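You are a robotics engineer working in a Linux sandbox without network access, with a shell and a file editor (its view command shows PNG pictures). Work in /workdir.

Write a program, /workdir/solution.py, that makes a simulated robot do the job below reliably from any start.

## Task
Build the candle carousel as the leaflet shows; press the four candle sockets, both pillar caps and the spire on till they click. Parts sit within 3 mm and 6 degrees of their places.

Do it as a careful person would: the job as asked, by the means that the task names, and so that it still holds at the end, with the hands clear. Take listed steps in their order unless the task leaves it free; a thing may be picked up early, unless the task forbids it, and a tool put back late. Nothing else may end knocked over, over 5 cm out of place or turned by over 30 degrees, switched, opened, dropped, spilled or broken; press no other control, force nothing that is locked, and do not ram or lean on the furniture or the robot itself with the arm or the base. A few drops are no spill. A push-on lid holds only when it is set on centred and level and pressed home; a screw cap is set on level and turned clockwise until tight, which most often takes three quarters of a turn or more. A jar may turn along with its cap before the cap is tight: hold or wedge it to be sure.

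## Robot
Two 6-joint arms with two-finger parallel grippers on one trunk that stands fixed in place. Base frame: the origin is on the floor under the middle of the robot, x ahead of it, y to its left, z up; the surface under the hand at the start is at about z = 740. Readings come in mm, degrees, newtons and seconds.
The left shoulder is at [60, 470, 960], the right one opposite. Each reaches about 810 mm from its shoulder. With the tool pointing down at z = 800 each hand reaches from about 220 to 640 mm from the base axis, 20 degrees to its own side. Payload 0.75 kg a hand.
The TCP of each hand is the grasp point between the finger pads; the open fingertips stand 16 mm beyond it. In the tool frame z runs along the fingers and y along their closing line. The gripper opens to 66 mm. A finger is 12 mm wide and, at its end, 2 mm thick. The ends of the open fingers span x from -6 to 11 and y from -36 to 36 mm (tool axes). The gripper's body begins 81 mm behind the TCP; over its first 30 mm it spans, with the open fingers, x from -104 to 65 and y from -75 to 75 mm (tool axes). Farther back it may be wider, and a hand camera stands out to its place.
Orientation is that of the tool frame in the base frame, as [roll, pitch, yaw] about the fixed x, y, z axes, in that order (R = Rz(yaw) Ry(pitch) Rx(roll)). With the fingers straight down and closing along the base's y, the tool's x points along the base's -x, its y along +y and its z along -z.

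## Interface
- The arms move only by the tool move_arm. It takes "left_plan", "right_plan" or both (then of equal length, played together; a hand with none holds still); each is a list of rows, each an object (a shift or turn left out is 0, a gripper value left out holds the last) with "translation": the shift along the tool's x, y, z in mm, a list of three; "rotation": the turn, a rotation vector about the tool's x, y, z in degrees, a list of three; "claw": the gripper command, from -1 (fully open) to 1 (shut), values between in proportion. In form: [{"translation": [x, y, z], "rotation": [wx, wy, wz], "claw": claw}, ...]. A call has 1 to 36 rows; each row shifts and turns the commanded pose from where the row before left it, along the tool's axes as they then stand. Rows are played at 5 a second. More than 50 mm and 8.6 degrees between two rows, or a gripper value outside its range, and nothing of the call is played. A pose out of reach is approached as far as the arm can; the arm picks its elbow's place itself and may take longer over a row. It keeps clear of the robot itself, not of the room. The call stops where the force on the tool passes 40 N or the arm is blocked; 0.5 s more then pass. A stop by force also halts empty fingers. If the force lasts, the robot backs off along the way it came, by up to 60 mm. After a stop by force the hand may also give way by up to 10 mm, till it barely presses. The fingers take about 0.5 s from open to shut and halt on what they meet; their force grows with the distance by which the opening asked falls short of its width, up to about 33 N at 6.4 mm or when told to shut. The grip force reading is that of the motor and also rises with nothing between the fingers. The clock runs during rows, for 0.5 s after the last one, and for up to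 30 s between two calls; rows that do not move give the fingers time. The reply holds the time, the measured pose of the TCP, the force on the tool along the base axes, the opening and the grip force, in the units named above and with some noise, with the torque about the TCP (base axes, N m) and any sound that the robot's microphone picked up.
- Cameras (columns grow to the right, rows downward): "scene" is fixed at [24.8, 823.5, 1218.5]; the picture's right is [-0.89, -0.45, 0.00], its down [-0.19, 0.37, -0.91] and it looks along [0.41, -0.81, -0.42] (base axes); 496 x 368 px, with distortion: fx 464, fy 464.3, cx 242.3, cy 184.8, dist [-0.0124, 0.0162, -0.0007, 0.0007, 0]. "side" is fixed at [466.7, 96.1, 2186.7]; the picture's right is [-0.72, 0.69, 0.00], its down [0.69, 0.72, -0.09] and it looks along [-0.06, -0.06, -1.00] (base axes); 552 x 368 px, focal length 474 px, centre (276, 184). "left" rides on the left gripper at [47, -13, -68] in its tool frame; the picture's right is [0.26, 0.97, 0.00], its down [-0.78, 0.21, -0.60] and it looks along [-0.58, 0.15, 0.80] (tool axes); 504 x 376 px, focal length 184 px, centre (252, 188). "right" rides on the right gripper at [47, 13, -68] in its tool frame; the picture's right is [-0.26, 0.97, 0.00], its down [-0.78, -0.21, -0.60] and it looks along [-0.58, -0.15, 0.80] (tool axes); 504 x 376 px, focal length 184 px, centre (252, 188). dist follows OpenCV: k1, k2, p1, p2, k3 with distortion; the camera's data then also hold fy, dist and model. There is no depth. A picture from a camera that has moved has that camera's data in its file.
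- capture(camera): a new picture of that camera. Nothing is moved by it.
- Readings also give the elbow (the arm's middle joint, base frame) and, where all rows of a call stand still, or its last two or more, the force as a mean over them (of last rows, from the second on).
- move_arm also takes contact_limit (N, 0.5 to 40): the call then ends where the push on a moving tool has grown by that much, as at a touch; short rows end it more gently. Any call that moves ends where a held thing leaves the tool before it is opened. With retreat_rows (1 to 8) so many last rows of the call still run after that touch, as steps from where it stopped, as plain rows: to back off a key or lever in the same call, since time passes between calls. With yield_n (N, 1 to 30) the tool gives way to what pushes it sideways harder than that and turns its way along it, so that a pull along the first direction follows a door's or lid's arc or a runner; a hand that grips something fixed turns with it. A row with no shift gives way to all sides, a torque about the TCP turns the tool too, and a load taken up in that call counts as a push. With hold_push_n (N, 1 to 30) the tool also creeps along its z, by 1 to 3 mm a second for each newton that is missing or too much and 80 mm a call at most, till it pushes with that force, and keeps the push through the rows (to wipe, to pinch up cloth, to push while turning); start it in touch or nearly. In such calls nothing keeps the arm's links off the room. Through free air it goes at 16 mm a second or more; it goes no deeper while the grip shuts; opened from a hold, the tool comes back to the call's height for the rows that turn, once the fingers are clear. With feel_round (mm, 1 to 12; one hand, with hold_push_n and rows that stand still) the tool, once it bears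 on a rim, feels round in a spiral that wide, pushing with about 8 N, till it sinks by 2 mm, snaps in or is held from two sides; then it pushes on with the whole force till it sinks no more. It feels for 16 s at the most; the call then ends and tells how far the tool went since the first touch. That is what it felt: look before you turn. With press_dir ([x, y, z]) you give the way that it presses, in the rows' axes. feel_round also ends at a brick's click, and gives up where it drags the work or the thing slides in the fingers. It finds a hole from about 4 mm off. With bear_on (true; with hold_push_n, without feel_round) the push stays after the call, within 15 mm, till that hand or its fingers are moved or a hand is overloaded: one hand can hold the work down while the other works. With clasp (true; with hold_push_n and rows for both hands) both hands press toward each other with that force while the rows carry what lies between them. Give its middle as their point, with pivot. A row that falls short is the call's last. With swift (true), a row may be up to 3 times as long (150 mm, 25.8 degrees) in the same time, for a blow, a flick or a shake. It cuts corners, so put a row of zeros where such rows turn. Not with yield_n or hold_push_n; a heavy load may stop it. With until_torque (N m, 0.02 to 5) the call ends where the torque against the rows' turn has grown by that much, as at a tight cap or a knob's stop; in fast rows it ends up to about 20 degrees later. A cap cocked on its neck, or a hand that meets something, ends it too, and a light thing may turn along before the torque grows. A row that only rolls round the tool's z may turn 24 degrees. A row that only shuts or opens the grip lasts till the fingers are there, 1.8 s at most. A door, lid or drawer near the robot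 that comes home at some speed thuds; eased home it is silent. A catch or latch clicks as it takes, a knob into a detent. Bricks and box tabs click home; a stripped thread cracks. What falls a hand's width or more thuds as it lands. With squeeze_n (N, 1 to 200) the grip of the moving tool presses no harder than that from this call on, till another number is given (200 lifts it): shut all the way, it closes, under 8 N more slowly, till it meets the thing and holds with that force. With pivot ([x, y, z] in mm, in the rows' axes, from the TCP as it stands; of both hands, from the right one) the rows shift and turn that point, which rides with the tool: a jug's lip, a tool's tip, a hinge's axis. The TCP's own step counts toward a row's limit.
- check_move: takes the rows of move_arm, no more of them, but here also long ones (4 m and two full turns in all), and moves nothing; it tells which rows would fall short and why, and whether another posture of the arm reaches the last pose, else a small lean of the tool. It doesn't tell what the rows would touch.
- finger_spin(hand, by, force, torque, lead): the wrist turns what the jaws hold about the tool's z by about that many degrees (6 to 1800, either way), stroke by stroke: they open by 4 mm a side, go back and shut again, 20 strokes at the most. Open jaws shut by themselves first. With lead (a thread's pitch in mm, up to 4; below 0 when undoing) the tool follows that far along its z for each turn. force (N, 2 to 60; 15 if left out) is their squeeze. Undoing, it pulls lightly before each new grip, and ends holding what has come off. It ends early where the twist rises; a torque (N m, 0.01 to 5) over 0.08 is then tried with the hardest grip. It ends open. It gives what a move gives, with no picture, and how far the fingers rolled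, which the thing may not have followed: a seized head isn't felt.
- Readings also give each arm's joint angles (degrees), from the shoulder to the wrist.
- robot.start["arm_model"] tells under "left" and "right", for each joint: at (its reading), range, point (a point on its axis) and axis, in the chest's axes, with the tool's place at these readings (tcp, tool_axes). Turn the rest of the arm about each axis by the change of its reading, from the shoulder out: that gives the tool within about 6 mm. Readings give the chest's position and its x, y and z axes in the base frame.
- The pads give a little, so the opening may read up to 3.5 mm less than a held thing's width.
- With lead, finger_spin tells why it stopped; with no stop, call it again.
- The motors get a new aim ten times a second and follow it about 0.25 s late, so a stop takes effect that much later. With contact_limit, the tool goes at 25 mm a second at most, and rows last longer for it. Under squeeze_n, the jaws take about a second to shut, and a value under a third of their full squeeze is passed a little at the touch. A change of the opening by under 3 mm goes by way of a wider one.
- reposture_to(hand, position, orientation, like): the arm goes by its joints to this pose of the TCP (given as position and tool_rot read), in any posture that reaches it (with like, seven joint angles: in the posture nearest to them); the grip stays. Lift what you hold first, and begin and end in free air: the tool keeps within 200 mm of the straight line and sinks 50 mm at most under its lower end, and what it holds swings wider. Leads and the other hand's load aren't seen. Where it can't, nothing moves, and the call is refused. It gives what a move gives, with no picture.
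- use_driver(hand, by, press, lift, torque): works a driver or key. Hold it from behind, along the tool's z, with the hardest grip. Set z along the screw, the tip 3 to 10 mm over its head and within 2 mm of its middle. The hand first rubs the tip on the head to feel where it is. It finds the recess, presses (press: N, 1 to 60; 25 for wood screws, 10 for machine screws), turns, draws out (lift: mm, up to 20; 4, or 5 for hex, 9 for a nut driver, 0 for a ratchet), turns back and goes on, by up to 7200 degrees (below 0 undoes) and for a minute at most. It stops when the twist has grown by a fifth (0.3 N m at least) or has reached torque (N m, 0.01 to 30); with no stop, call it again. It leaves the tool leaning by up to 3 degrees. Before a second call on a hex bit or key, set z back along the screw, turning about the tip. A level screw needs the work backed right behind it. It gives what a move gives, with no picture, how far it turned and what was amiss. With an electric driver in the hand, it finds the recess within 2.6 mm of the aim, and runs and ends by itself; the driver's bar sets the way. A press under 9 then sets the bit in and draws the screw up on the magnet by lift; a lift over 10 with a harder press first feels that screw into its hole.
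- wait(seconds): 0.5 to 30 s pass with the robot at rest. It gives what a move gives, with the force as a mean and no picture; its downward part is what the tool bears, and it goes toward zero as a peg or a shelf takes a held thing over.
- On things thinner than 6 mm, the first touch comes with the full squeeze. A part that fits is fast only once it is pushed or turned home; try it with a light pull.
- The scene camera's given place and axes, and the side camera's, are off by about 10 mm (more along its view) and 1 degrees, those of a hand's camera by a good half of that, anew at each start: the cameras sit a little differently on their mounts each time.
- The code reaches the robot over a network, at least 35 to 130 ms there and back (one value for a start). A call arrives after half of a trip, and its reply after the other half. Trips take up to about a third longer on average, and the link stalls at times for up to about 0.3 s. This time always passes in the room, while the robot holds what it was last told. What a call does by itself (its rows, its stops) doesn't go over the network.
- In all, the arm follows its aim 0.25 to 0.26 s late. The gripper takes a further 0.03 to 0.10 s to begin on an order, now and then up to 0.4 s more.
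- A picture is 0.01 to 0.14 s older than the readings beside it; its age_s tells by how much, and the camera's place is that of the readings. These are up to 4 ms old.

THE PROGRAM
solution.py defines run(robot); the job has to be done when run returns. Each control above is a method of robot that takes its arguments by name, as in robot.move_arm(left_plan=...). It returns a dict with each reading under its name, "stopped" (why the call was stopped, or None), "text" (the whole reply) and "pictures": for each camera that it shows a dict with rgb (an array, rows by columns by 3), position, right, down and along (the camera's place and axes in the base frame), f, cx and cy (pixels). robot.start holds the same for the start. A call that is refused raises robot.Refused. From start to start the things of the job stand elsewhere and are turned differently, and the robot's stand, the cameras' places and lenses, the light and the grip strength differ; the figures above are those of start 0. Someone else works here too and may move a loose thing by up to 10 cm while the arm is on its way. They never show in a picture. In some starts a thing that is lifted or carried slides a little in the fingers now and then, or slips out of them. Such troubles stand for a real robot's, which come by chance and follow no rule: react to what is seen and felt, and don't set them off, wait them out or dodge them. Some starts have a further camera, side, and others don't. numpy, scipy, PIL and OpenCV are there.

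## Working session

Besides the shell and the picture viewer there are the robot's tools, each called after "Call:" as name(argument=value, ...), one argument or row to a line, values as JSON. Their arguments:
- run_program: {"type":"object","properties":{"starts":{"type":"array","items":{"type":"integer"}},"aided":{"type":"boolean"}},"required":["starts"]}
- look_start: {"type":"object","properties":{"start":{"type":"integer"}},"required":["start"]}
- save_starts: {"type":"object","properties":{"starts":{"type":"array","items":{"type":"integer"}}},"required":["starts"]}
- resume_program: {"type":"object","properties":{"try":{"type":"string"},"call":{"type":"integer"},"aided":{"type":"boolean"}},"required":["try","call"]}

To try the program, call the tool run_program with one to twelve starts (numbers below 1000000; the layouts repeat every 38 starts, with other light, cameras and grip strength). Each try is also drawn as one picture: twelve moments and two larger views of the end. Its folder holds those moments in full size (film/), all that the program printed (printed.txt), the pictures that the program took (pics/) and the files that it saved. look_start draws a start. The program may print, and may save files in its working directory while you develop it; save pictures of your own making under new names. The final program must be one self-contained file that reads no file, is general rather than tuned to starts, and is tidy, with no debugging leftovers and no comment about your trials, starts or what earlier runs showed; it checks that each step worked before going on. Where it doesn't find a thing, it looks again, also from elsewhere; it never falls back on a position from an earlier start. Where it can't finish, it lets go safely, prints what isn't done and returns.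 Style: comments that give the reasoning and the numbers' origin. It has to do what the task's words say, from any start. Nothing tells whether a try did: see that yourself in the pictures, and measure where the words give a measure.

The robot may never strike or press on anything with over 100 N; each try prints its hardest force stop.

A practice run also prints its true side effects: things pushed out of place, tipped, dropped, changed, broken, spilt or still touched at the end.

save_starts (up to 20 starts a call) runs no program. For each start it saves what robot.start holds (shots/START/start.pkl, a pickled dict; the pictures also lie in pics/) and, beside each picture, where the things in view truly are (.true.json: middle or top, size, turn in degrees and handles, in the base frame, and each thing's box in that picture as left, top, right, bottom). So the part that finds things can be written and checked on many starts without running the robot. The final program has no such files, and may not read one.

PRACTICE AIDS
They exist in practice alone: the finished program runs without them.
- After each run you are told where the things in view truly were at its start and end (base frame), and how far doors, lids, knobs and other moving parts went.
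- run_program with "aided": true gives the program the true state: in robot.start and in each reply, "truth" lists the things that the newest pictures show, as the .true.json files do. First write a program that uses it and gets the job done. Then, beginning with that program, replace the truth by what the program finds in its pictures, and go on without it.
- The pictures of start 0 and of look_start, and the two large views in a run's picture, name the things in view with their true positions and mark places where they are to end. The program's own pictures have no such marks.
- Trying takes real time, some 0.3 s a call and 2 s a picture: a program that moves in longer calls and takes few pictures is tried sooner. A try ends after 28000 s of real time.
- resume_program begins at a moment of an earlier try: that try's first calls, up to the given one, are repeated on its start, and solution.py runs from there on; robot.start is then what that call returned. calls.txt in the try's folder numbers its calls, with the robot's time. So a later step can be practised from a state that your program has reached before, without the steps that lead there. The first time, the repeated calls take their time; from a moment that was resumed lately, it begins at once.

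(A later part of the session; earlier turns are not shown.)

View /workdir/tmp/a.png

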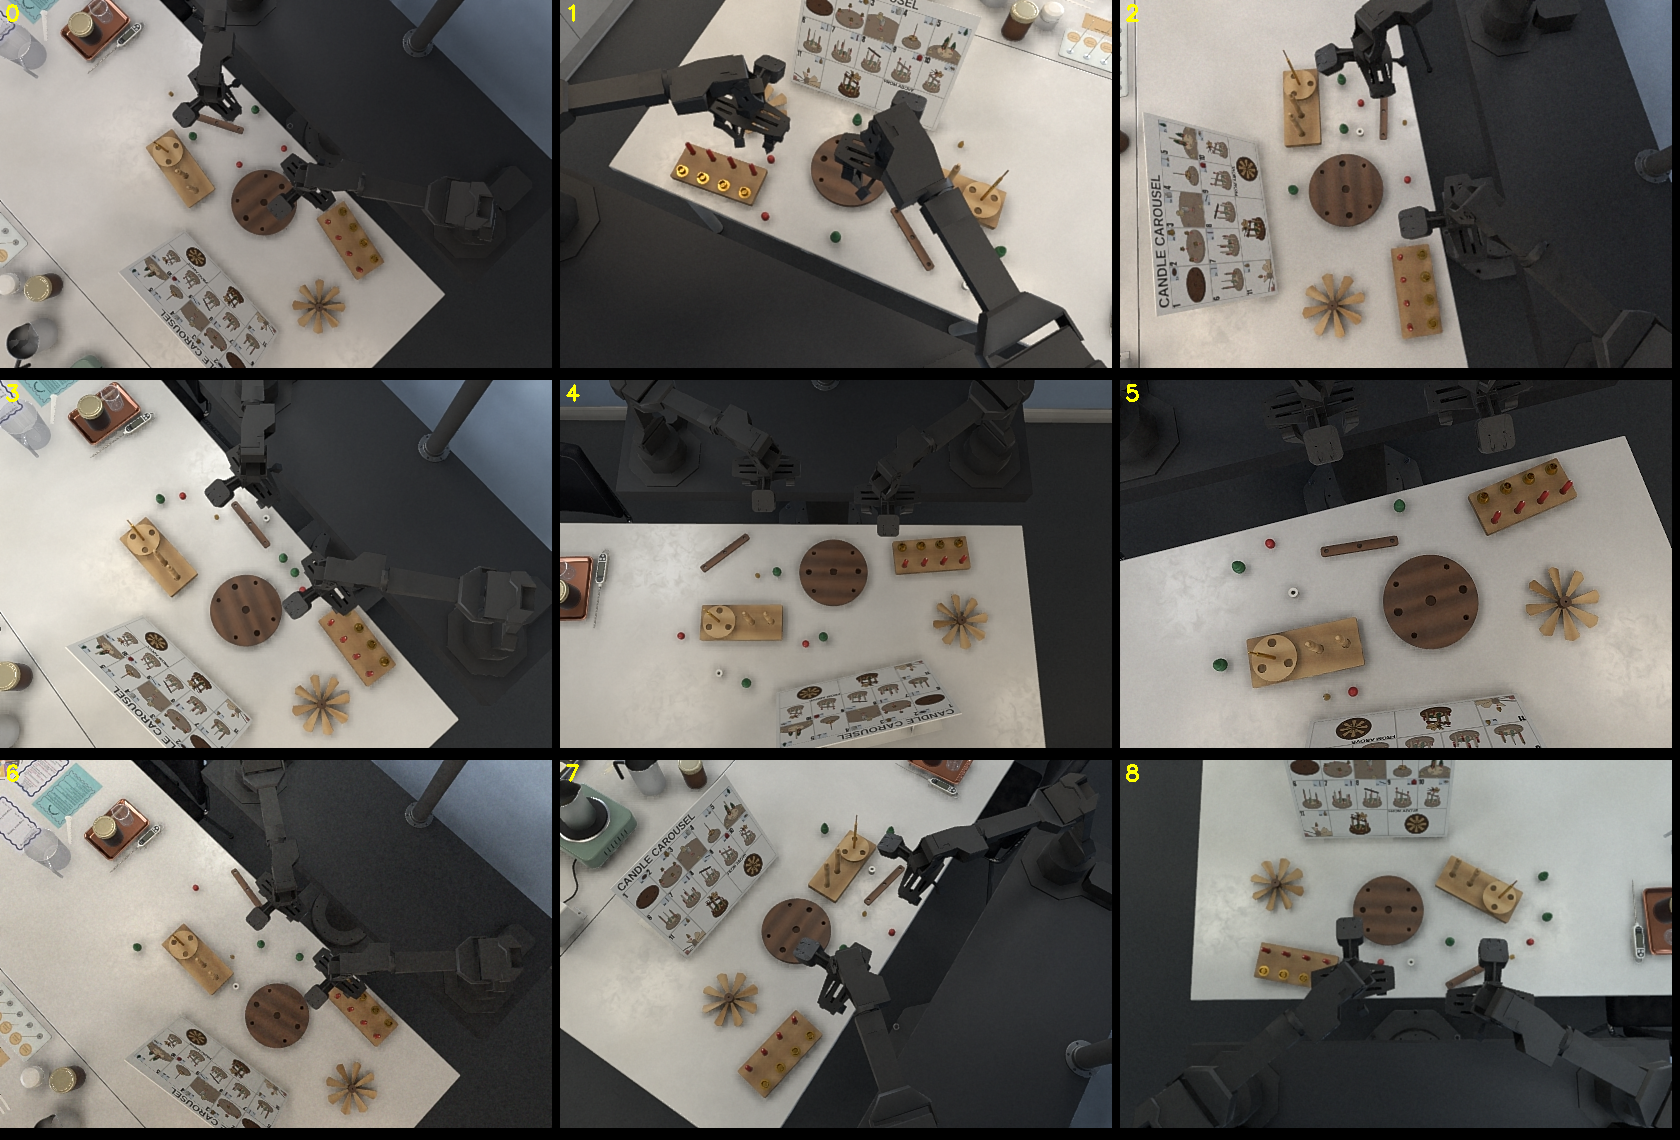

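View /workdir/tmp/b.png

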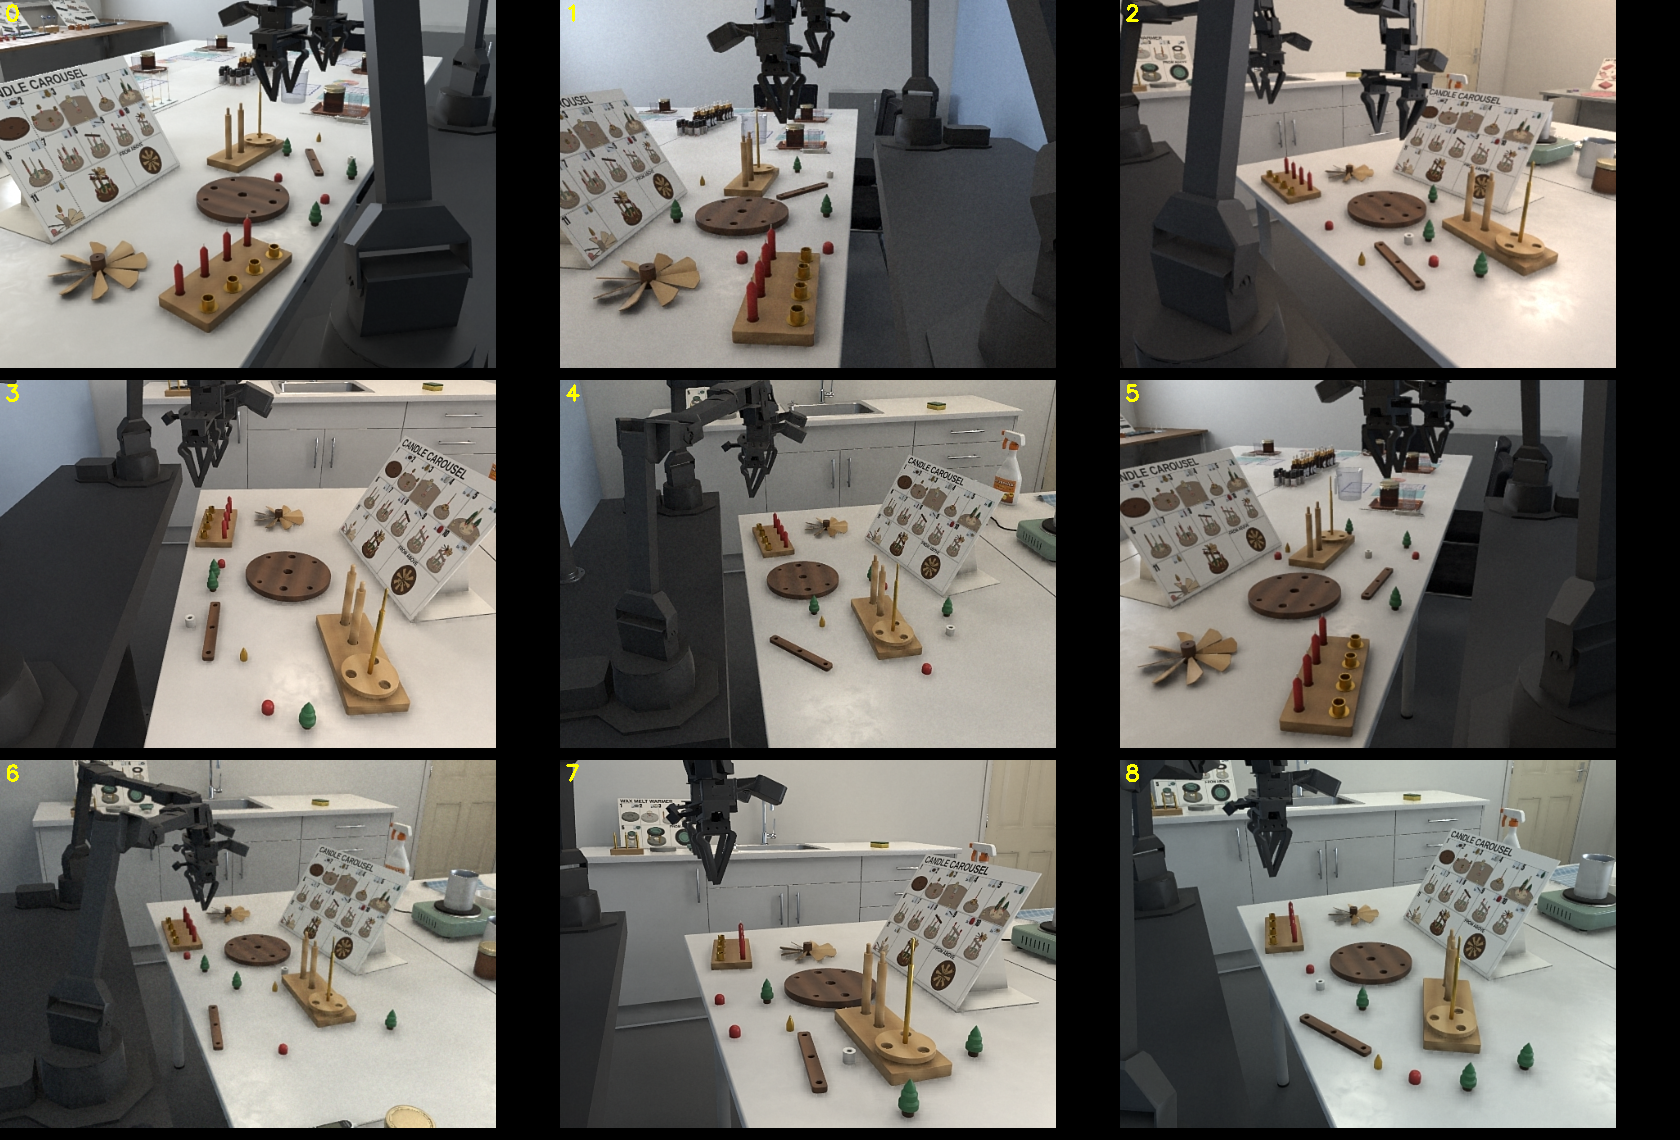

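```bash
cd /workdir; cat > tmp/lay.py <<'E'
import json,collections,numpy as np
D=collections.defaultdict(list)
for i in range(38):
    t=json.load(open(f'shots/{i}/pics/000_scene.true.json'))['things']
    for x in t: D[x['name']].append((i,x))
for n,l in D.items():
    c=np.array([x['centre'] for i,x in l]); 
    print(n,len(l),'min',c.min(0),'max',c.max(0),set(tuple(x['size']) for i,x in l),set(tuple(x['foot_top_z']) for i,x in l), set(k for i,x in l for k in x))
for n in ['carousel base','turntable','cross bar','carousel fan']:
    print(n,[(i,int(x['centre'][0]),int(x['centre'][1]),int(x['yaw'])) for i,x in D[n]])
E
python3 tmp/lay.py
```

```text
carousel base 38 min [393. -95. 749.] max [612. 161. 749.] {(200.0, 200.0, 18.0)} {(740.0, 758.0)} {'foot_top_z', 'size', 'tilt', 'centre', 'box', 'yaw', 'name'}
red candle 152 min [334.  79. 780.] max [484. 473. 780.] {(13.0, 13.0, 73.0)} {(744.0, 817.0)} {'foot_top_z', 'size', 'tilt', 'centre', 'box', 'yaw', 'name'}
spindle bush 38 min [ 279. -496.  750.] max [684.  34. 750.] {(20.0, 20.0, 20.0)} {(740.0, 760.0)} {'foot_top_z', 'size', 'tilt', 'centre', 'box', 'yaw', 'name'}
turntable 38 min [ 498. -415.  844.] max [ 691. -184.  844.] {(92.0, 92.0, 191.0)} {(749.0, 940.0)} {'foot_top_z', 'size', 'tilt', 'centre', 'box', 'yaw', 'name'}
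wooden tree 114 min [ 265. -467.  766.] max [718. 217. 766.] {(26.0, 26.0, 52.0)} {(740.0, 792.0)} {'foot_top_z', 'size', 'tilt', 'centre', 'box', 'yaw', 'name'}
pillar 76 min [ 508. -325.  818.] max [683. -39. 818.] {(16.0, 16.0, 148.0)} {(744.0, 892.0)} {'foot_top_z', 'size', 'tilt', 'centre', 'box', 'yaw', 'name'}
cross bar 38 min [ 258. -435.  745.] max [497.  47. 745.] {(170.0, 22.0, 10.0)} {(740.0, 750.0)} {'foot_top_z', 'size', 'tilt', 'centre', 'box', 'yaw', 'name'}
carousel fan 38 min [476. 170. 756.] max [695. 434. 756.] {(159.0, 159.0, 32.0)} {(740.0, 772.0)} {'foot_top_z', 'size', 'tilt', 'centre', 'box', 'yaw', 'name'}
candle socket 76 min [278. 194. 763.] max [429. 472. 763.] {(28.0, 28.0, 26.0)} {(750.0, 776.0)} {'foot_top_z', 'size', 'tilt', 'centre', 'box', 'yaw', 'name'}
carousel base [(0, 442, 23, 178), (1, 470, -70, -87), (2, 566, -95, -91), (3, 493, 9, -104), (4, 393, 28, -89), (5, 549, 61, -85), (6, 556, 120, -73), (7, 603, 75, -88), (8, 534, 96, -90), (9, 480, -7, -87), (10, 552, 92, -93), (11, 526, 81, -89), (12, 549, 13, -104), (13, 555, 79, -91), (14, 478, 30, -90), (15, 446, 80, -98), (16, 531, 51, 3), (17, 480, 113, -90), (18, 455, 124, -89), (19, 412, -28, -175), (20, 434, 87, -17), (21, 522, 83, -105), (22, 524, 35, -99), (23, 508, 33, -97), (24, 518, 32, 80), (25, 612, 89, 9), (26, 546, -67, -90), (27, 573, 80, 177), (28, 474, 1, -92), (29, 519, -67, -93), (30, 529, 161, -178), (31, 569, 49, 6), (32, 538, 56, 8), (33, 487, -18, -89), (34, 508, 8, -87), (35, 580, 145, 96), (36, 478, 30, -90), (37, 515, 48, -84)]
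turntable [(0, 548, -288, -98), (1, 510, -391, -90), (2, 651, -415, -95), (3, 592, -330, -87), (4, 543, -291, -89), (5, 583, -276, -93), (6, 608, -245, -90), (7, 602, -237, -91), (8, 562, -214, -119), (9, 570, -345, -87), (10, 575, -236, -105), (11, 610, -220, -80), (12, 638, -320, -89), (13, 618, -288, -94), (14, 531, -299, -92), (15, 508, -245, -90), (16, 548, -273, -88), (17, 536, -229, -91), (18, 568, -235, -97), (19, 563, -335, -87), (20, 608, -245, -90), (21, 498, -297, -114), (22, 572, -274, -93), (23, 564, -290, -84), (24, 558, -345, -90), (25, 691, -243, -85), (26, 556, -379, -87), (27, 608, -245, -90), (28, 565, -374, -93), (29, 624, -369, -87), (30, 573, -184, -87), (31, 591, -259, -92), (32, 575, -254, -108), (33, 611, -338, -88), (34, 547, -344, -87), (35, 642, -222, -91), (36, 558, -295, -90), (37, 576, -303, -81)]
cross bar [(0, 378, -256, -62), (1, 364, -270, -129), (2, 429, -305, -100), (3, 324, -181, -92), (4, 332, -294, 130), (5, 393, -56, 84), (6, 334, -235, 80), (7, 465, -193, -100), (8, 357, -139, 117), (9, 303, 17, -80), (10, 337, -194, 82), (11, 357, -71, -84), (12, 390, -356, -21), (13, 407, 36, 90), (14, 370, -175, 65), (15, 258, -31, 106), (16, 396, -244, -149), (17, 389, -274, 150), (18, 383, -139, 178), (19, 395, -310, -10), (20, 428, -141, -135), (21, 299, -203, -81), (22, 266, -252, -91), (23, 326, 47, -121), (24, 326, -18, -79), (25, 497, -217, -7), (26, 373, -279, -151), (27, 404, -179, 10), (28, 430, -435, 53), (29, 343, -279, 113), (30, 297, -177, 97), (31, 412, -317, 141), (32, 349, -227, 84), (33, 443, -322, 67), (34, 284, -180, -81), (35, 489, -37, 155), (36, 317, -284, -93), (37, 337, -337, 97)]
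carousel fan [(0, 538, 360, -136), (1, 536, 222, -174), (2, 640, 193, -85), (3, 498, 334, -116), (4, 535, 390, -172), (5, 624, 327, 132), (6, 553, 434, 163), (7, 642, 340, 11), (8, 612, 412, 163), (9, 544, 294, 164), (10, 573, 411, 177), (11, 580, 393, -67), (12, 576, 370, -15), (13, 618, 434, 122), (14, 545, 317, -77), (15, 476, 367, -94), (16, 584, 415, -134), (17, 632, 424, -170), (18, 521, 404, -107), (19, 517, 233, -33), (20, 554, 356, -102), (21, 695, 392, -25), (22, 539, 303, 94), (23, 571, 374, -151), (24, 562, 295, 95), (25, 614, 402, 161), (26, 558, 170, 19), (27, 651, 408, 97), (28, 505, 305, -108), (29, 643, 232, 178), (30, 591, 388, -12), (31, 590, 386, 59), (32, 561, 365, 71), (33, 560, 206, 70), (34, 538, 254, -82), (35, 596, 378, 1), (36, 497, 260, 90), (37, 514, 278, -90)]
```

```bash
cd /workdir; mkdir -p dev; cat > solution.py <<'E'
import numpy as np, time, pickle
from scipy.spatial.transform import Rotation as Rot
LOG=[]
def pose(r,h):
    return np.array(r[h+'_position'],float), Rot.from_euler('xyz',r[h+'_tool_rot'],degrees=True).as_matrix()
DOWN=np.diag([-1.,1,-1])
def ori(yaw=0,pitch=0):
    return Rot.from_euler('z',yaw,degrees=True).as_matrix()@Rot.from_euler('y',-pitch,degrees=True).as_matrix()@DOWN
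class B:
    def __init__(s,robot):
        s.r=robot; s.last=robot.start
        s.cmd={h:pose(s.last,h) for h in('left','right')}
    def go(s,h,p,R,step=30,**kw):
        p0,R0=s.cmd[h]; p=np.array(p,float)
        w=Rot.from_matrix(R0.T@R).as_rotvec(degrees=True)
        n=int(max(1,np.ceil(np.linalg.norm(p-p0)/step),np.ceil(np.linalg.norm(w)/6)))
        rows=[];Rc=R0
        for i in range(n):
            rows.append(dict(translation=list(map(float,Rc.T@(p-p0)/n)),rotation=list(map(float,w/n))))
            Rc=Rc@Rot.from_rotvec(w/n,degrees=True).as_matrix()
        t=time.time()
        s.last=s.r.move_arm(**{h+'_plan':rows},**kw)
        s.cmd[h]=(p,R)
        q,Q=pose(s.last,h)
        print('go',h,p,'err',(q-p).round(1),Rot.from_matrix(Q@R.T).as_rotvec(degrees=True).round(1),s.last['stopped'],s.last[h+'_force'],list(s.last.get('pictures',{})),round(time.time()-t,2),s.last['clock'])
    def cap(s,c):
        t=time.time()
        r=s.r.capture(camera=c)
        print('cap',c,round(time.time()-t,2),list(r.keys()))
        LOG.append(dict(r))
        return r
def run(robot):
    b=B(robot)
    print([a for a in dir(robot) if not a.startswith('_')])
    b.go('left',[450,200,1010],ori(0,20)); print(b.last['text']); print(b.last.keys())
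    r=b.cap('left'); print(r['text']); print(r.get('truth'))
    for y in (300,200,100,0):
        for x,z in ((720,930),(690,850),(650,790)):
            b.go('left',[x,y,z],ori(-12,25))
            b.cap('left')
    b.cap('scene')
    b.go('left',[450,200,1010],ori(0,0))
    for i in range(3):
        b.last=robot.move_arm(left_plan=[{}]); print(b.last['left_position'],b.last['left_tool_rot'])
    for i in range(8):
        b.go('left',[450+i,200,1010],ori(0,0))
    for i in range(8):
        b.go('left',[457-i,200,1010],ori(0,0))
    print(robot.check_move(left_plan=[dict(translation=[-400,0,0])])['text'])
    pickle.dump(LOG,open('log.pkl','wb'))
E
```

```text
(no output)
```

Call:
run_program(
  starts=[0],
  aided=true,
)

```text
start 0: the program ran to its end; ended at 40 s after 48 calls; force stops 2, the hardest at 48 N; side effects: none; picture: runs/004_start0/film.png
truly, at the start (base frame, mm): carousel base middle [442.0, 23.0, 749.0], turned 178.0 degrees; red candle middle [376.0, 363.0, 780.0], turned -100.0 degrees; red candle middle [366.0, 307.0, 780.0], turned -100.0 degrees; red candle middle [356.0, 252.0, 780.0], turned -100.0 degrees; red candle middle [345.0, 197.0, 780.0], turned -100.0 degrees; spindle bush middle [289.0, -295.0, 750.0], turned -174.0 degrees; turntable middle [548.0, -288.0, 844.0], turned -98.0 degrees; wooden tree middle [272.0, 48.0, 766.0], turned -56.0 degrees; wooden tree middle [460.0, -275.0, 766.0], turned -178.0 degrees; wooden tree middle [265.0, -202.0, 766.0], turned -96.0 degrees; pillar middle [567.0, -145.0, 818.0], turned -98.0 degrees; pillar middle [559.0, -199.0, 818.0], turned -98.0 degrees; cross bar middle [378.0, -256.0, 745.0], turned -62.0 degrees; carousel fan middle [538.0, 360.0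, 756.0], turned -136.0 degrees; candle socket middle [321.0, 373.0, 763.0], turned -100.0 degrees; candle socket middle [311.0, 318.0, 763.0], turned -100.0 degrees
truly, at the end (base frame, mm): carousel base middle [442.0, 23.0, 749.0], turned 178.0 degrees; red candle middle [376.0, 363.0, 780.0], turned -100.0 degrees; red candle middle [366.0, 307.0, 780.0], turned -100.0 degrees; red candle middle [356.0, 252.0, 780.0], turned -100.0 degrees; red candle middle [345.0, 197.0, 780.0], turned -100.0 degrees; spindle bush middle [289.0, -295.0, 750.0], turned -174.0 degrees; turntable middle [548.0, -288.0, 844.0], turned -98.0 degrees; wooden tree middle [272.0, 48.0, 766.0], turned -56.0 degrees; wooden tree middle [460.0, -275.0, 766.0], turned -178.0 degrees; wooden tree middle [265.0, -202.0, 766.0], turned -96.0 degrees; pillar middle [567.0, -145.0, 818.0], turned -98.0 degrees; pillar middle [559.0, -199.0, 818.0], turned -98.0 degrees; cross bar middle [378.0, -256.0, 745.0], turned -62.0 degrees; carousel fan middle [538.0, 360.0, 756.0], turned -136.0 degrees; candle socket middle [321.0, 373.0, 763.0], turned -100.0 degrees; candle socket middle [311.0, 318.0, 763.0], turned -100.0 degrees
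1 ['stopped', 'text', 'taken', 'truth', 'pictures']
go left [650.   0. 790.] err [-30.6 100.8 -33.5] [-2.7 -7.8  1.3] stopped in row 3 (left hand): the force on the tool passed its limit at 48 N (the readings are from after the stop); the commanded pose is now the measured one [-2.9, 2.5, 3.2] [] 0.84 21.2
cap left 0.43 ['stopped', 'text', 'taken', 'truth', 'pictures']
cap scene 0.57 ['stopped', 'text', 'taken', 'truth', 'pictures']
go left [ 450.  200. 1010.] err [-58.6 102.7 -73.6] [-3.1 -8.3  1.5] None [3.9, -2.6, -0.4] [] 1.6 24.4
[390.8, 302.9, 936.1] [-176.8, 8.2, -178.3]
[389.9, 303.0, 935.8] [-176.8, 8.0, -178.3]
[389.7, 303.0, 935.8] [-176.8, 8.0, -178.3]
go left [ 450.  200. 1010.] err [-60.4 103.1 -74.2] [-3.1 -8.   1.5] None [3.9, -2.2, -1.9] [] 0.78 27.6
go left [ 451.  200. 1010.] err [-61.  104.  -74.1] [-3.1 -8.   1.4] None [3.3, -1.8, -0.9] [] 0.58 28.4
go left [ 452.  200. 1010.] err [-62.1 104.  -74. ] [-3.1 -7.9  1.4] None [3.0, -1.4, -0.9] [] 0.46 29.2
go left [ 453.  200. 1010.] err [-63.1 104.2 -74. ] [-3.1 -7.9  1.4] None [1.4, -1.8, -1.1] [] 0.41 30.1
go left [ 454.  200. 1010.] err [-63.6 105.  -73.9] [-3.1 -7.9  1.4] None [0.9, -1.0, -0.9] [] 0.45 30.9
go left [ 455.  200. 1010.] err [-64.5 105.3 -73.8] [-3.  -7.9  1.3] None [-0.1, -0.3, -1.4] [] 0.57 31.7
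go left [ 456.  200. 1010.] err [-65.4 105.9 -73.8] [-3.  -7.9  1.3] None [-2.1, 1.4, -1.5] [] 0.48 32.5
go left [ 457.  200. 1010.] err [-66.1 106.2 -73.6] [-3.  -7.9  1.4] None [-1.9, 0.3, -1.6] [] 0.86 33.3
go left [ 457.  200. 1010.] err [-66.  106.2 -73.4] [-3.  -7.9  1.4] None [-2.0, 1.0, -1.8] [] 0.45 34.1
go left [ 456.  200. 1010.] err [-64.8 106.2 -73.1] [-3.  -7.9  1.4] None [-1.0, 1.1, -1.4] [] 0.5 34.9
go left [ 455.  200. 1010.] err [-63.8 106.2 -73. ] [-3.1 -7.9  1.4] None [0.8, -1.4, -1.5] [] 0.45 35.7
go left [ 454.  200. 1010.] err [-62.8 106.2 -72.9] [-3.1 -7.9  1.4] None [1.0, -1.9, -1.9] [] 0.49 36.5
go left [ 453.  200. 1010.] err [-61.8 106.2 -72.9] [-3.1 -7.9  1.4] None [4.0, -0.9, 0.1] [] 0.44 37.3
go left [ 452.  200. 1010.] err [-61.7 106.7 -73.6] [-3.  -7.8  1.5] None [5.7, -1.9, -0.2] [] 0.43 38.1
go left [ 451.  200. 1010.] err [-61.5 106.8 -73. ] [-3.  -7.8  1.5] None [6.0, -2.6, -0.9] [] 0.65 38.9
go left [ 450.  200. 1010.] err [-61.8 107.3 -74. ] [-3.  -7.7  1.5] None [5.3, -2.1, 1.0] [] 0.45 39.7
left hand would fall short: row 1 (row 1: the arm is stretched; short by 149.0 mm and 0.0 degrees; no clear posture reaches the last pose from here)
```

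```bash
cd /workdir; ls runs/004_start0 runs/004_start0/*/ | head -90; cut -c1-400 runs/004_start0/printed.txt | head -70; head -20 runs/004_start0/calls.txt
```

```text
runs/004_start0:
calls.txt
film
film.png
log.pkl
pics
printed.txt
solution.py

runs/004_start0/film/:
00_0s.png
01_6s.png
02_6s.png
03_12s.png
04_18s.png
05_21s.png
06_21s.png
07_27s.png
08_32s.png
09_38s.png
10_38s.png
11_40s.png

runs/004_start0/pics/:
000_left.json
000_left.png
000_right.json
000_right.png
000_scene.json
000_scene.png
000_side.json
000_side.png
002_left.json
002_left.png
004_left.json
004_left.png
007_left.json
007_left.png
009_left.json
009_left.png
011_left.json
011_left.png
013_left.json
013_left.png
016_left.json
016_left.png
018_left.json
018_left.png
020_left.json
020_left.png
022_left.json
022_left.png
025_left.json
025_left.png
027_left.json
027_left.png
029_left.json
029_left.png
030_scene.json
030_scene.png
['Refused', 'start']
go left [ 450.  200. 1010.] err [-0.7 -1.6 -5.9] [0.1 1.2 0.3] None [4.1, -5.1, 1.6] [] 1.12 1.8
clock: 1.8
left_position: [449.3, 198.4, 1004.1]
left_tool_rot: [179.9, 18.8, -179.7]
left_force: [4.1, -5.1, 1.6]
left_torque: [0.04, 0.12, 0.05]
left_grip_width: 65.9
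left_grip_force: 0.0
left_joint angles: [39.9, 13.4, 0.0, 85.2, -13.0, 67.5, 43.7]
left_elbow: [158.1, 388.1, 1237.9]
right_position: [351.4, -225.3, 1007.0]
right_tool_rot: [-179.4, -0.6, -179.8]
right_force: [0.9, -0.1, -0.3]
right_torque: [0.02, 0.05, -0.03]
right_grip_width: 65.9
right_grip_force: 0.0
right_joint angles: [40.0, 5.3, 0.0, 93.7, 0.0, 81.9, 39.8]
right_elbow: [126.9, -413.8, 1253.0]
left joints allow a turn about the tool's z of: [210.0, -130.0]
chest position: [-0.0, -0.2, 960.2]
chest axes: [[1.0, 0.0, 0.0], [0.0, 1.0, 0.0], [0.0, 0.0, 1.0]]
dict_keys(['stopped', 'text', 'clock', 'left_position', 'left_tool_rot', 'left_force', 'left_torque', 'left_grip_width', 'left_grip_force', 'left_joint angles', 'left_elbow', 'right_position', 'right_tool_rot', 'right_force', 'right_torque', 'right_grip_width', 'right_grip_force', 'right_joint angles', 'right_elbow', "left joints allow a turn about the tool's z of", 'chest position', 'chest axes',
cap left 0.55 ['stopped', 'text', 'taken', 'truth', 'pictures']
taken
[{'name': 'carousel base', 'centre': [442.0, 23.0, 749.0], 'size': [200.0, 200.0, 18.0], 'yaw': 178.0, 'tilt': 0, 'foot_top_z': [740.0, 758.0]}, {'name': 'red candle', 'centre': [376.0, 363.0, 780.0], 'size': [13.0, 13.0, 73.0], 'yaw': -100.0, 'tilt': 0, 'foot_top_z': [744.0, 817.0]}, {'name': 'red candle', 'centre': [366.0, 307.0, 780.0], 'size': [13.0, 13.0, 73.0], 'yaw': -100.0, 'tilt': 0, 'foo
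go left [720. 300. 930.] err [-15.6  -5.    3.9] [-0.7  0.8  0.7] None [-2.6, 0.0, -1.3] [] 1.47 4.5
cap left 0.61 ['stopped', 'text', 'taken', 'truth', 'pictures']
go left [690. 300. 850.] err [-18.7  -5.6 -13.6] [-0.3  2.4  0.5] None [10.7, -2.7, -1.9] [] 0.91 6.0
cap left 0.61 ['stopped', 'text', 'taken', 'truth', 'pictures']
go left [650. 300. 790.] err [-20.5  -6.4 -11.7] [-0.3  2.2  0.7] None [8.2, -3.4, -3.0] [] 0.77 7.3
cap left 0.42 ['stopped', 'text', 'taken', 'truth', 'pictures']
go left [720. 200. 930.] err [-34.2  18.1 -32. ] [-0.7  0.8  0.6] None [-2.0, 1.0, 0.5] [] 1.13 9.3
cap left 0.43 ['stopped', 'text', 'taken', 'truth', 'pictures']
go left [690. 200. 850.] err [-37.9  19.2 -48. ] [0.1 2.3 0.6] None [9.6, -5.2, -2.6] [] 0.77 10.8
cap left 0.4 ['stopped', 'text', 'taken', 'truth', 'pictures']
go left [650. 200. 790.] err [-31.1  19.6 -33.4] [-0.3  0.7  0.5] None [9.4, -3.9, 0.2] [] 0.67 12.0
cap left 0.59 ['stopped', 'text', 'taken', 'truth', 'pictures']
go left [720. 100. 930.] err [-57.4  51.5 -77. ] [-0.6  0.3  0.8] None [-2.8, 1.2, 0.7] [] 1.04 13.8
cap left 0.39 ['stopped', 'text', 'taken', 'truth', 'pictures']
go left [690. 100. 850.] err [-61.5  53.2 -93.3] [0.2 1.7 0.9] None [9.8, -5.6, -2.9] [] 0.64 15.1
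cap left 0.37 ['stopped', 'text', 'taken', 'truth', 'pictures']
go left [650. 100. 790.] err [-24.5  55.5 -33.7] [-1.4 -5.  -0.6] None [11.0, -2.3, 21.0] [] 0.64 16.4
cap left 0.38 ['stopped', 'text', 'taken', 'truth', 'pictures']
go left [720.   0. 930.] err [ -93.9   98.2 -144. ] [-0.3  0.4  0.5] None [-8.7, 5.7, 1.7] [] 0.82 18.0
cap left 0.57 ['stopped', 'text', 'taken', 'truth', 'pictures']
go left [690.   0. 850.] err [-69.6 100.1 -93.2] [-1.2 -2.5  1.5] stopped in row 3 (left hand): the force on the tool passed its limit at 45 N (the readings are from after the stop); the commanded pose is now the measured one [-3.5, 3.2, 1.2] [] 0.74 19.5
cap left 0.41 ['stopped', 'text', 'taken', 'truth', 'pictures']
go left [650.   0. 790.] err [-30.6 100.8 -33.5] [-2.7 -7.8  1.3] stopped in row 3 (left hand): the force on the tool passed its limit at 48 N (the readings are from after the stop); the commanded pose is now the measured one [-2.9, 2.5, 3.2] [] 0.84 21.2
cap left 0.43 ['stopped', 'text', 'taken', 'truth', 'pictures']
cap scene 0.57 ['stopped', 'text', 'taken', 'truth', 'pictures']
go left [ 450.  200. 1010.] err [-58.6 102.7 -73.6] [-3.1 -8.3  1.5] None [3.9, -2.6, -0.4] [] 1.6 24.4
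[390.8, 302.9, 936.1] [-176.8, 8.2, -178.3]
[389.9, 303.0, 935.8] [-176.8, 8.0, -178.3]
[389.7, 303.0, 935.8] [-176.8, 8.0, -178.3]
go left [ 450.  200. 1010.] err [-60.4 103.1 -74.2] [-3.1 -8.   1.5] None [3.9, -2.2, -1.9] [] 0.78 27.6
go left [ 451.  200. 1010.] err [-61.  104.  -74.1] [-3.1 -8.   1.4] None [3.3, -1.8, -0.9] [] 0.58 28.4
go left [ 452.  200. 1010.] err [-62.1 104.  -74. ] [-3.1 -7.9  1.4] None [3.0, -1.4, -0.9] [] 0.46 29.2
go left [ 453.  200. 1010.] err [-63.1 104.2 -74. ] [-3.1 -7.9  1.4] None [1.4, -1.8, -1.1] [] 0.41 30.1
go left [ 454.  200. 1010.] err [-63.6 105.  -73.9] [-3.1 -7.9  1.4] None [0.9, -1.0, -0.9] [] 0.45 30.9
go left [ 455.  200. 1010.] err [-64.5 105.3 -73.8] [-3.  -7.9  1.3] None [-0.1, -0.3, -1.4] [] 0.57 31.7
go left [ 456.  200. 1010.] err [-65.4 105.9 -73.8] [-3.  -7.9  1.3] None [-2.1, 1.4, -1.5] [] 0.48 32.5
go left [ 457.  200. 1010.] err [-66.1 106.2 -73.6] [-3.  -7.9  1.4] None [-1.9, 0.3, -1.6] [] 0.86 33.3
go left [ 457.  200. 1010.] err [-66.  106.2 -73.4] [-3.  -7.9  1.4] None [-2.0, 1.0, -1.8] [] 0.45 34.1
go left [ 456.  200. 1010.] err [-64.8 106.2 -73.1] [-3.  -7.9  1.4] None [-1.0, 1.1, -1.4] [] 0.5 34.9
go left [ 455.  200. 1010.] err [-63.8 106.2 -73. ] [-3.1 -7.9  1.4] None [0.8, -1.4, -1.5] [] 0.45 35.7
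go left [ 454.  200. 1010.] err [-62.8 106.2 -72.9] [-3.1 -7.9  1.4] None [1.0, -1.9, -1.9] [] 0.49 36.5
go left [ 453.  200. 1010.] err [-61.8 106.2 -72.9] [-3.1 -7.9  1.4] None [4.0, -0.9, 0.1] [] 0.44 37.3
go left [ 452.  200. 1010.] err [-61.7 106.7 -73.6] [-3.  -7.8  1.5] None [5.7, -1.9, -0.2] [] 0.43 38.1
go left [ 451.  200. 1010.] err [-61.5 106.8 -73. ] [-3.  -7.8  1.5] None [6.0, -2.6, -0.9] [] 0.65 38.9
1 1.8 s move_arm
2 1.9 s capture
3 4.5 s move_arm
4 4.6 s capture
5 6.0 s move_arm
6 6.1 s capture
7 7.3 s move_arm
8 7.4 s capture
9 9.3 s move_arm
10 9.4 s capture
11 10.8 s move_arm
12 10.8 s capture
13 12.0 s move_arm
14 12.1 s capture
15 13.8 s move_arm
16 13.9 s capture
17 15.1 s move_arm
18 15.2 s capture
19 16.4 s move_arm
20 16.5 s capture
```

View /workdir/runs/004_start0/film.png

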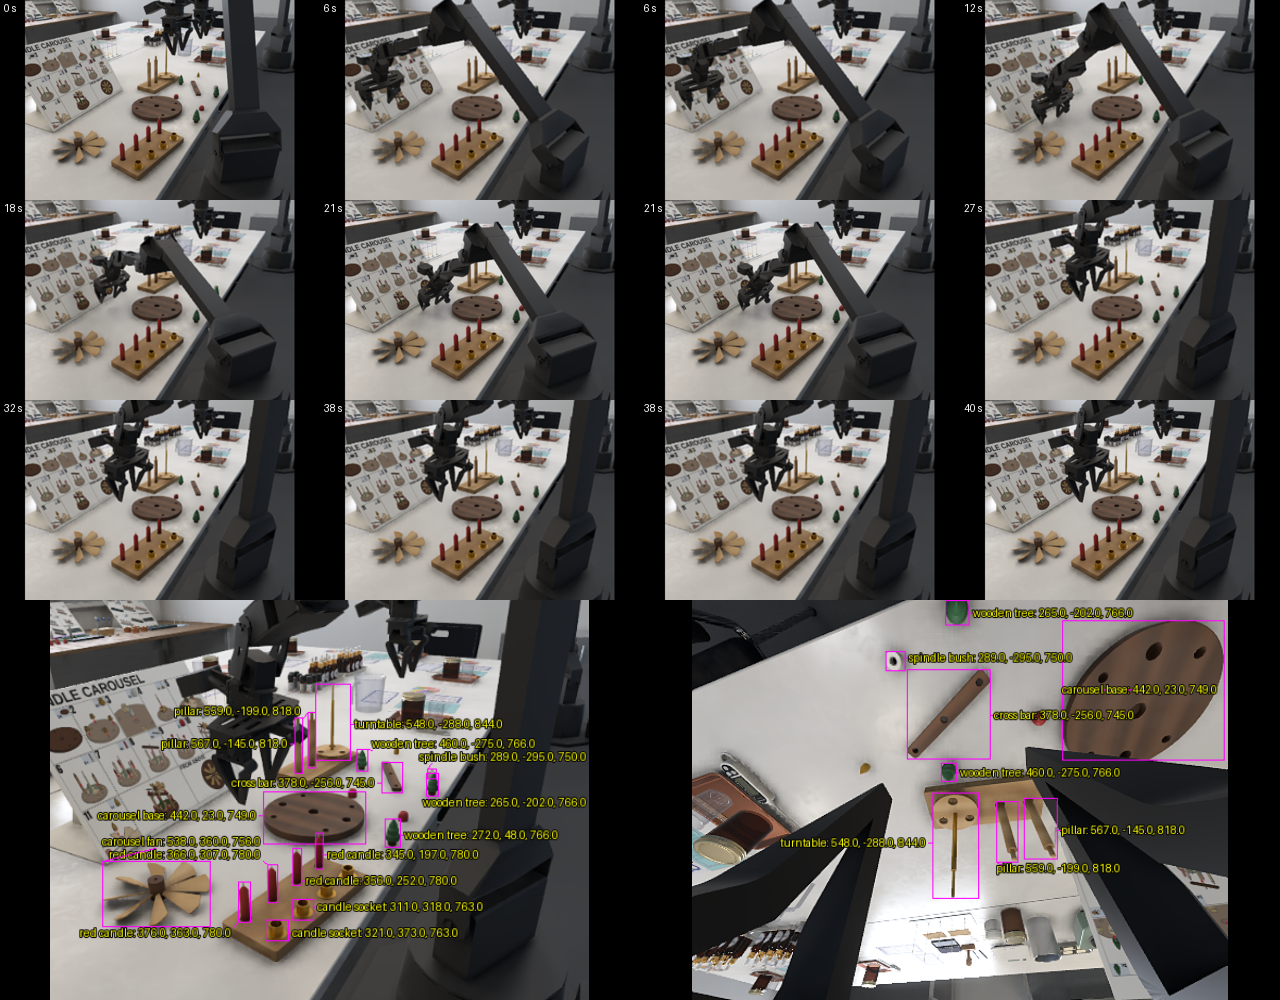

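```bash
cd /workdir; cat > tmp/m.py <<'E'
import sys,numpy as np,cv2
# usage: m.py out cols scale rot files...
out,cols,sc,rot=sys.argv[1],int(sys.argv[2]),float(sys.argv[3]),int(sys.argv[4])
ims=[]
for f in sys.argv[5:]:
    im=cv2.imread(f)
    if rot and ('left' in f or 'right' in f): im=im[::-1,::-1]
    c=np.zeros((376,max(504,im.shape[1]),3),np.uint8); c[:im.shape[0],:im.shape[1]]=im[:376]; c=c[:,:504]
    im=cv2.resize(c,None,fx=sc,fy=sc,interpolation=cv2.INTER_CUBIC if sc>1 else cv2.INTER_AREA)
    cv2.putText(im,f.split('/')[-1][:-4],(5,15),0,0.5,(0,255,255),1)
    ims.append(im)
while len(ims)%cols: ims.append(ims[0]*0)
cv2.imwrite(out,np.vstack([np.hstack(ims[k:k+cols]) for k in range(0,len(ims),cols)]))
E
cd runs/004_start0/pics; python3 ../../../tmp/m.py ../../../tmp/a.png 2 1.9 1 004_left.png 007_left.png 011_left.png 013_left.png
```

```text
(no output)
```

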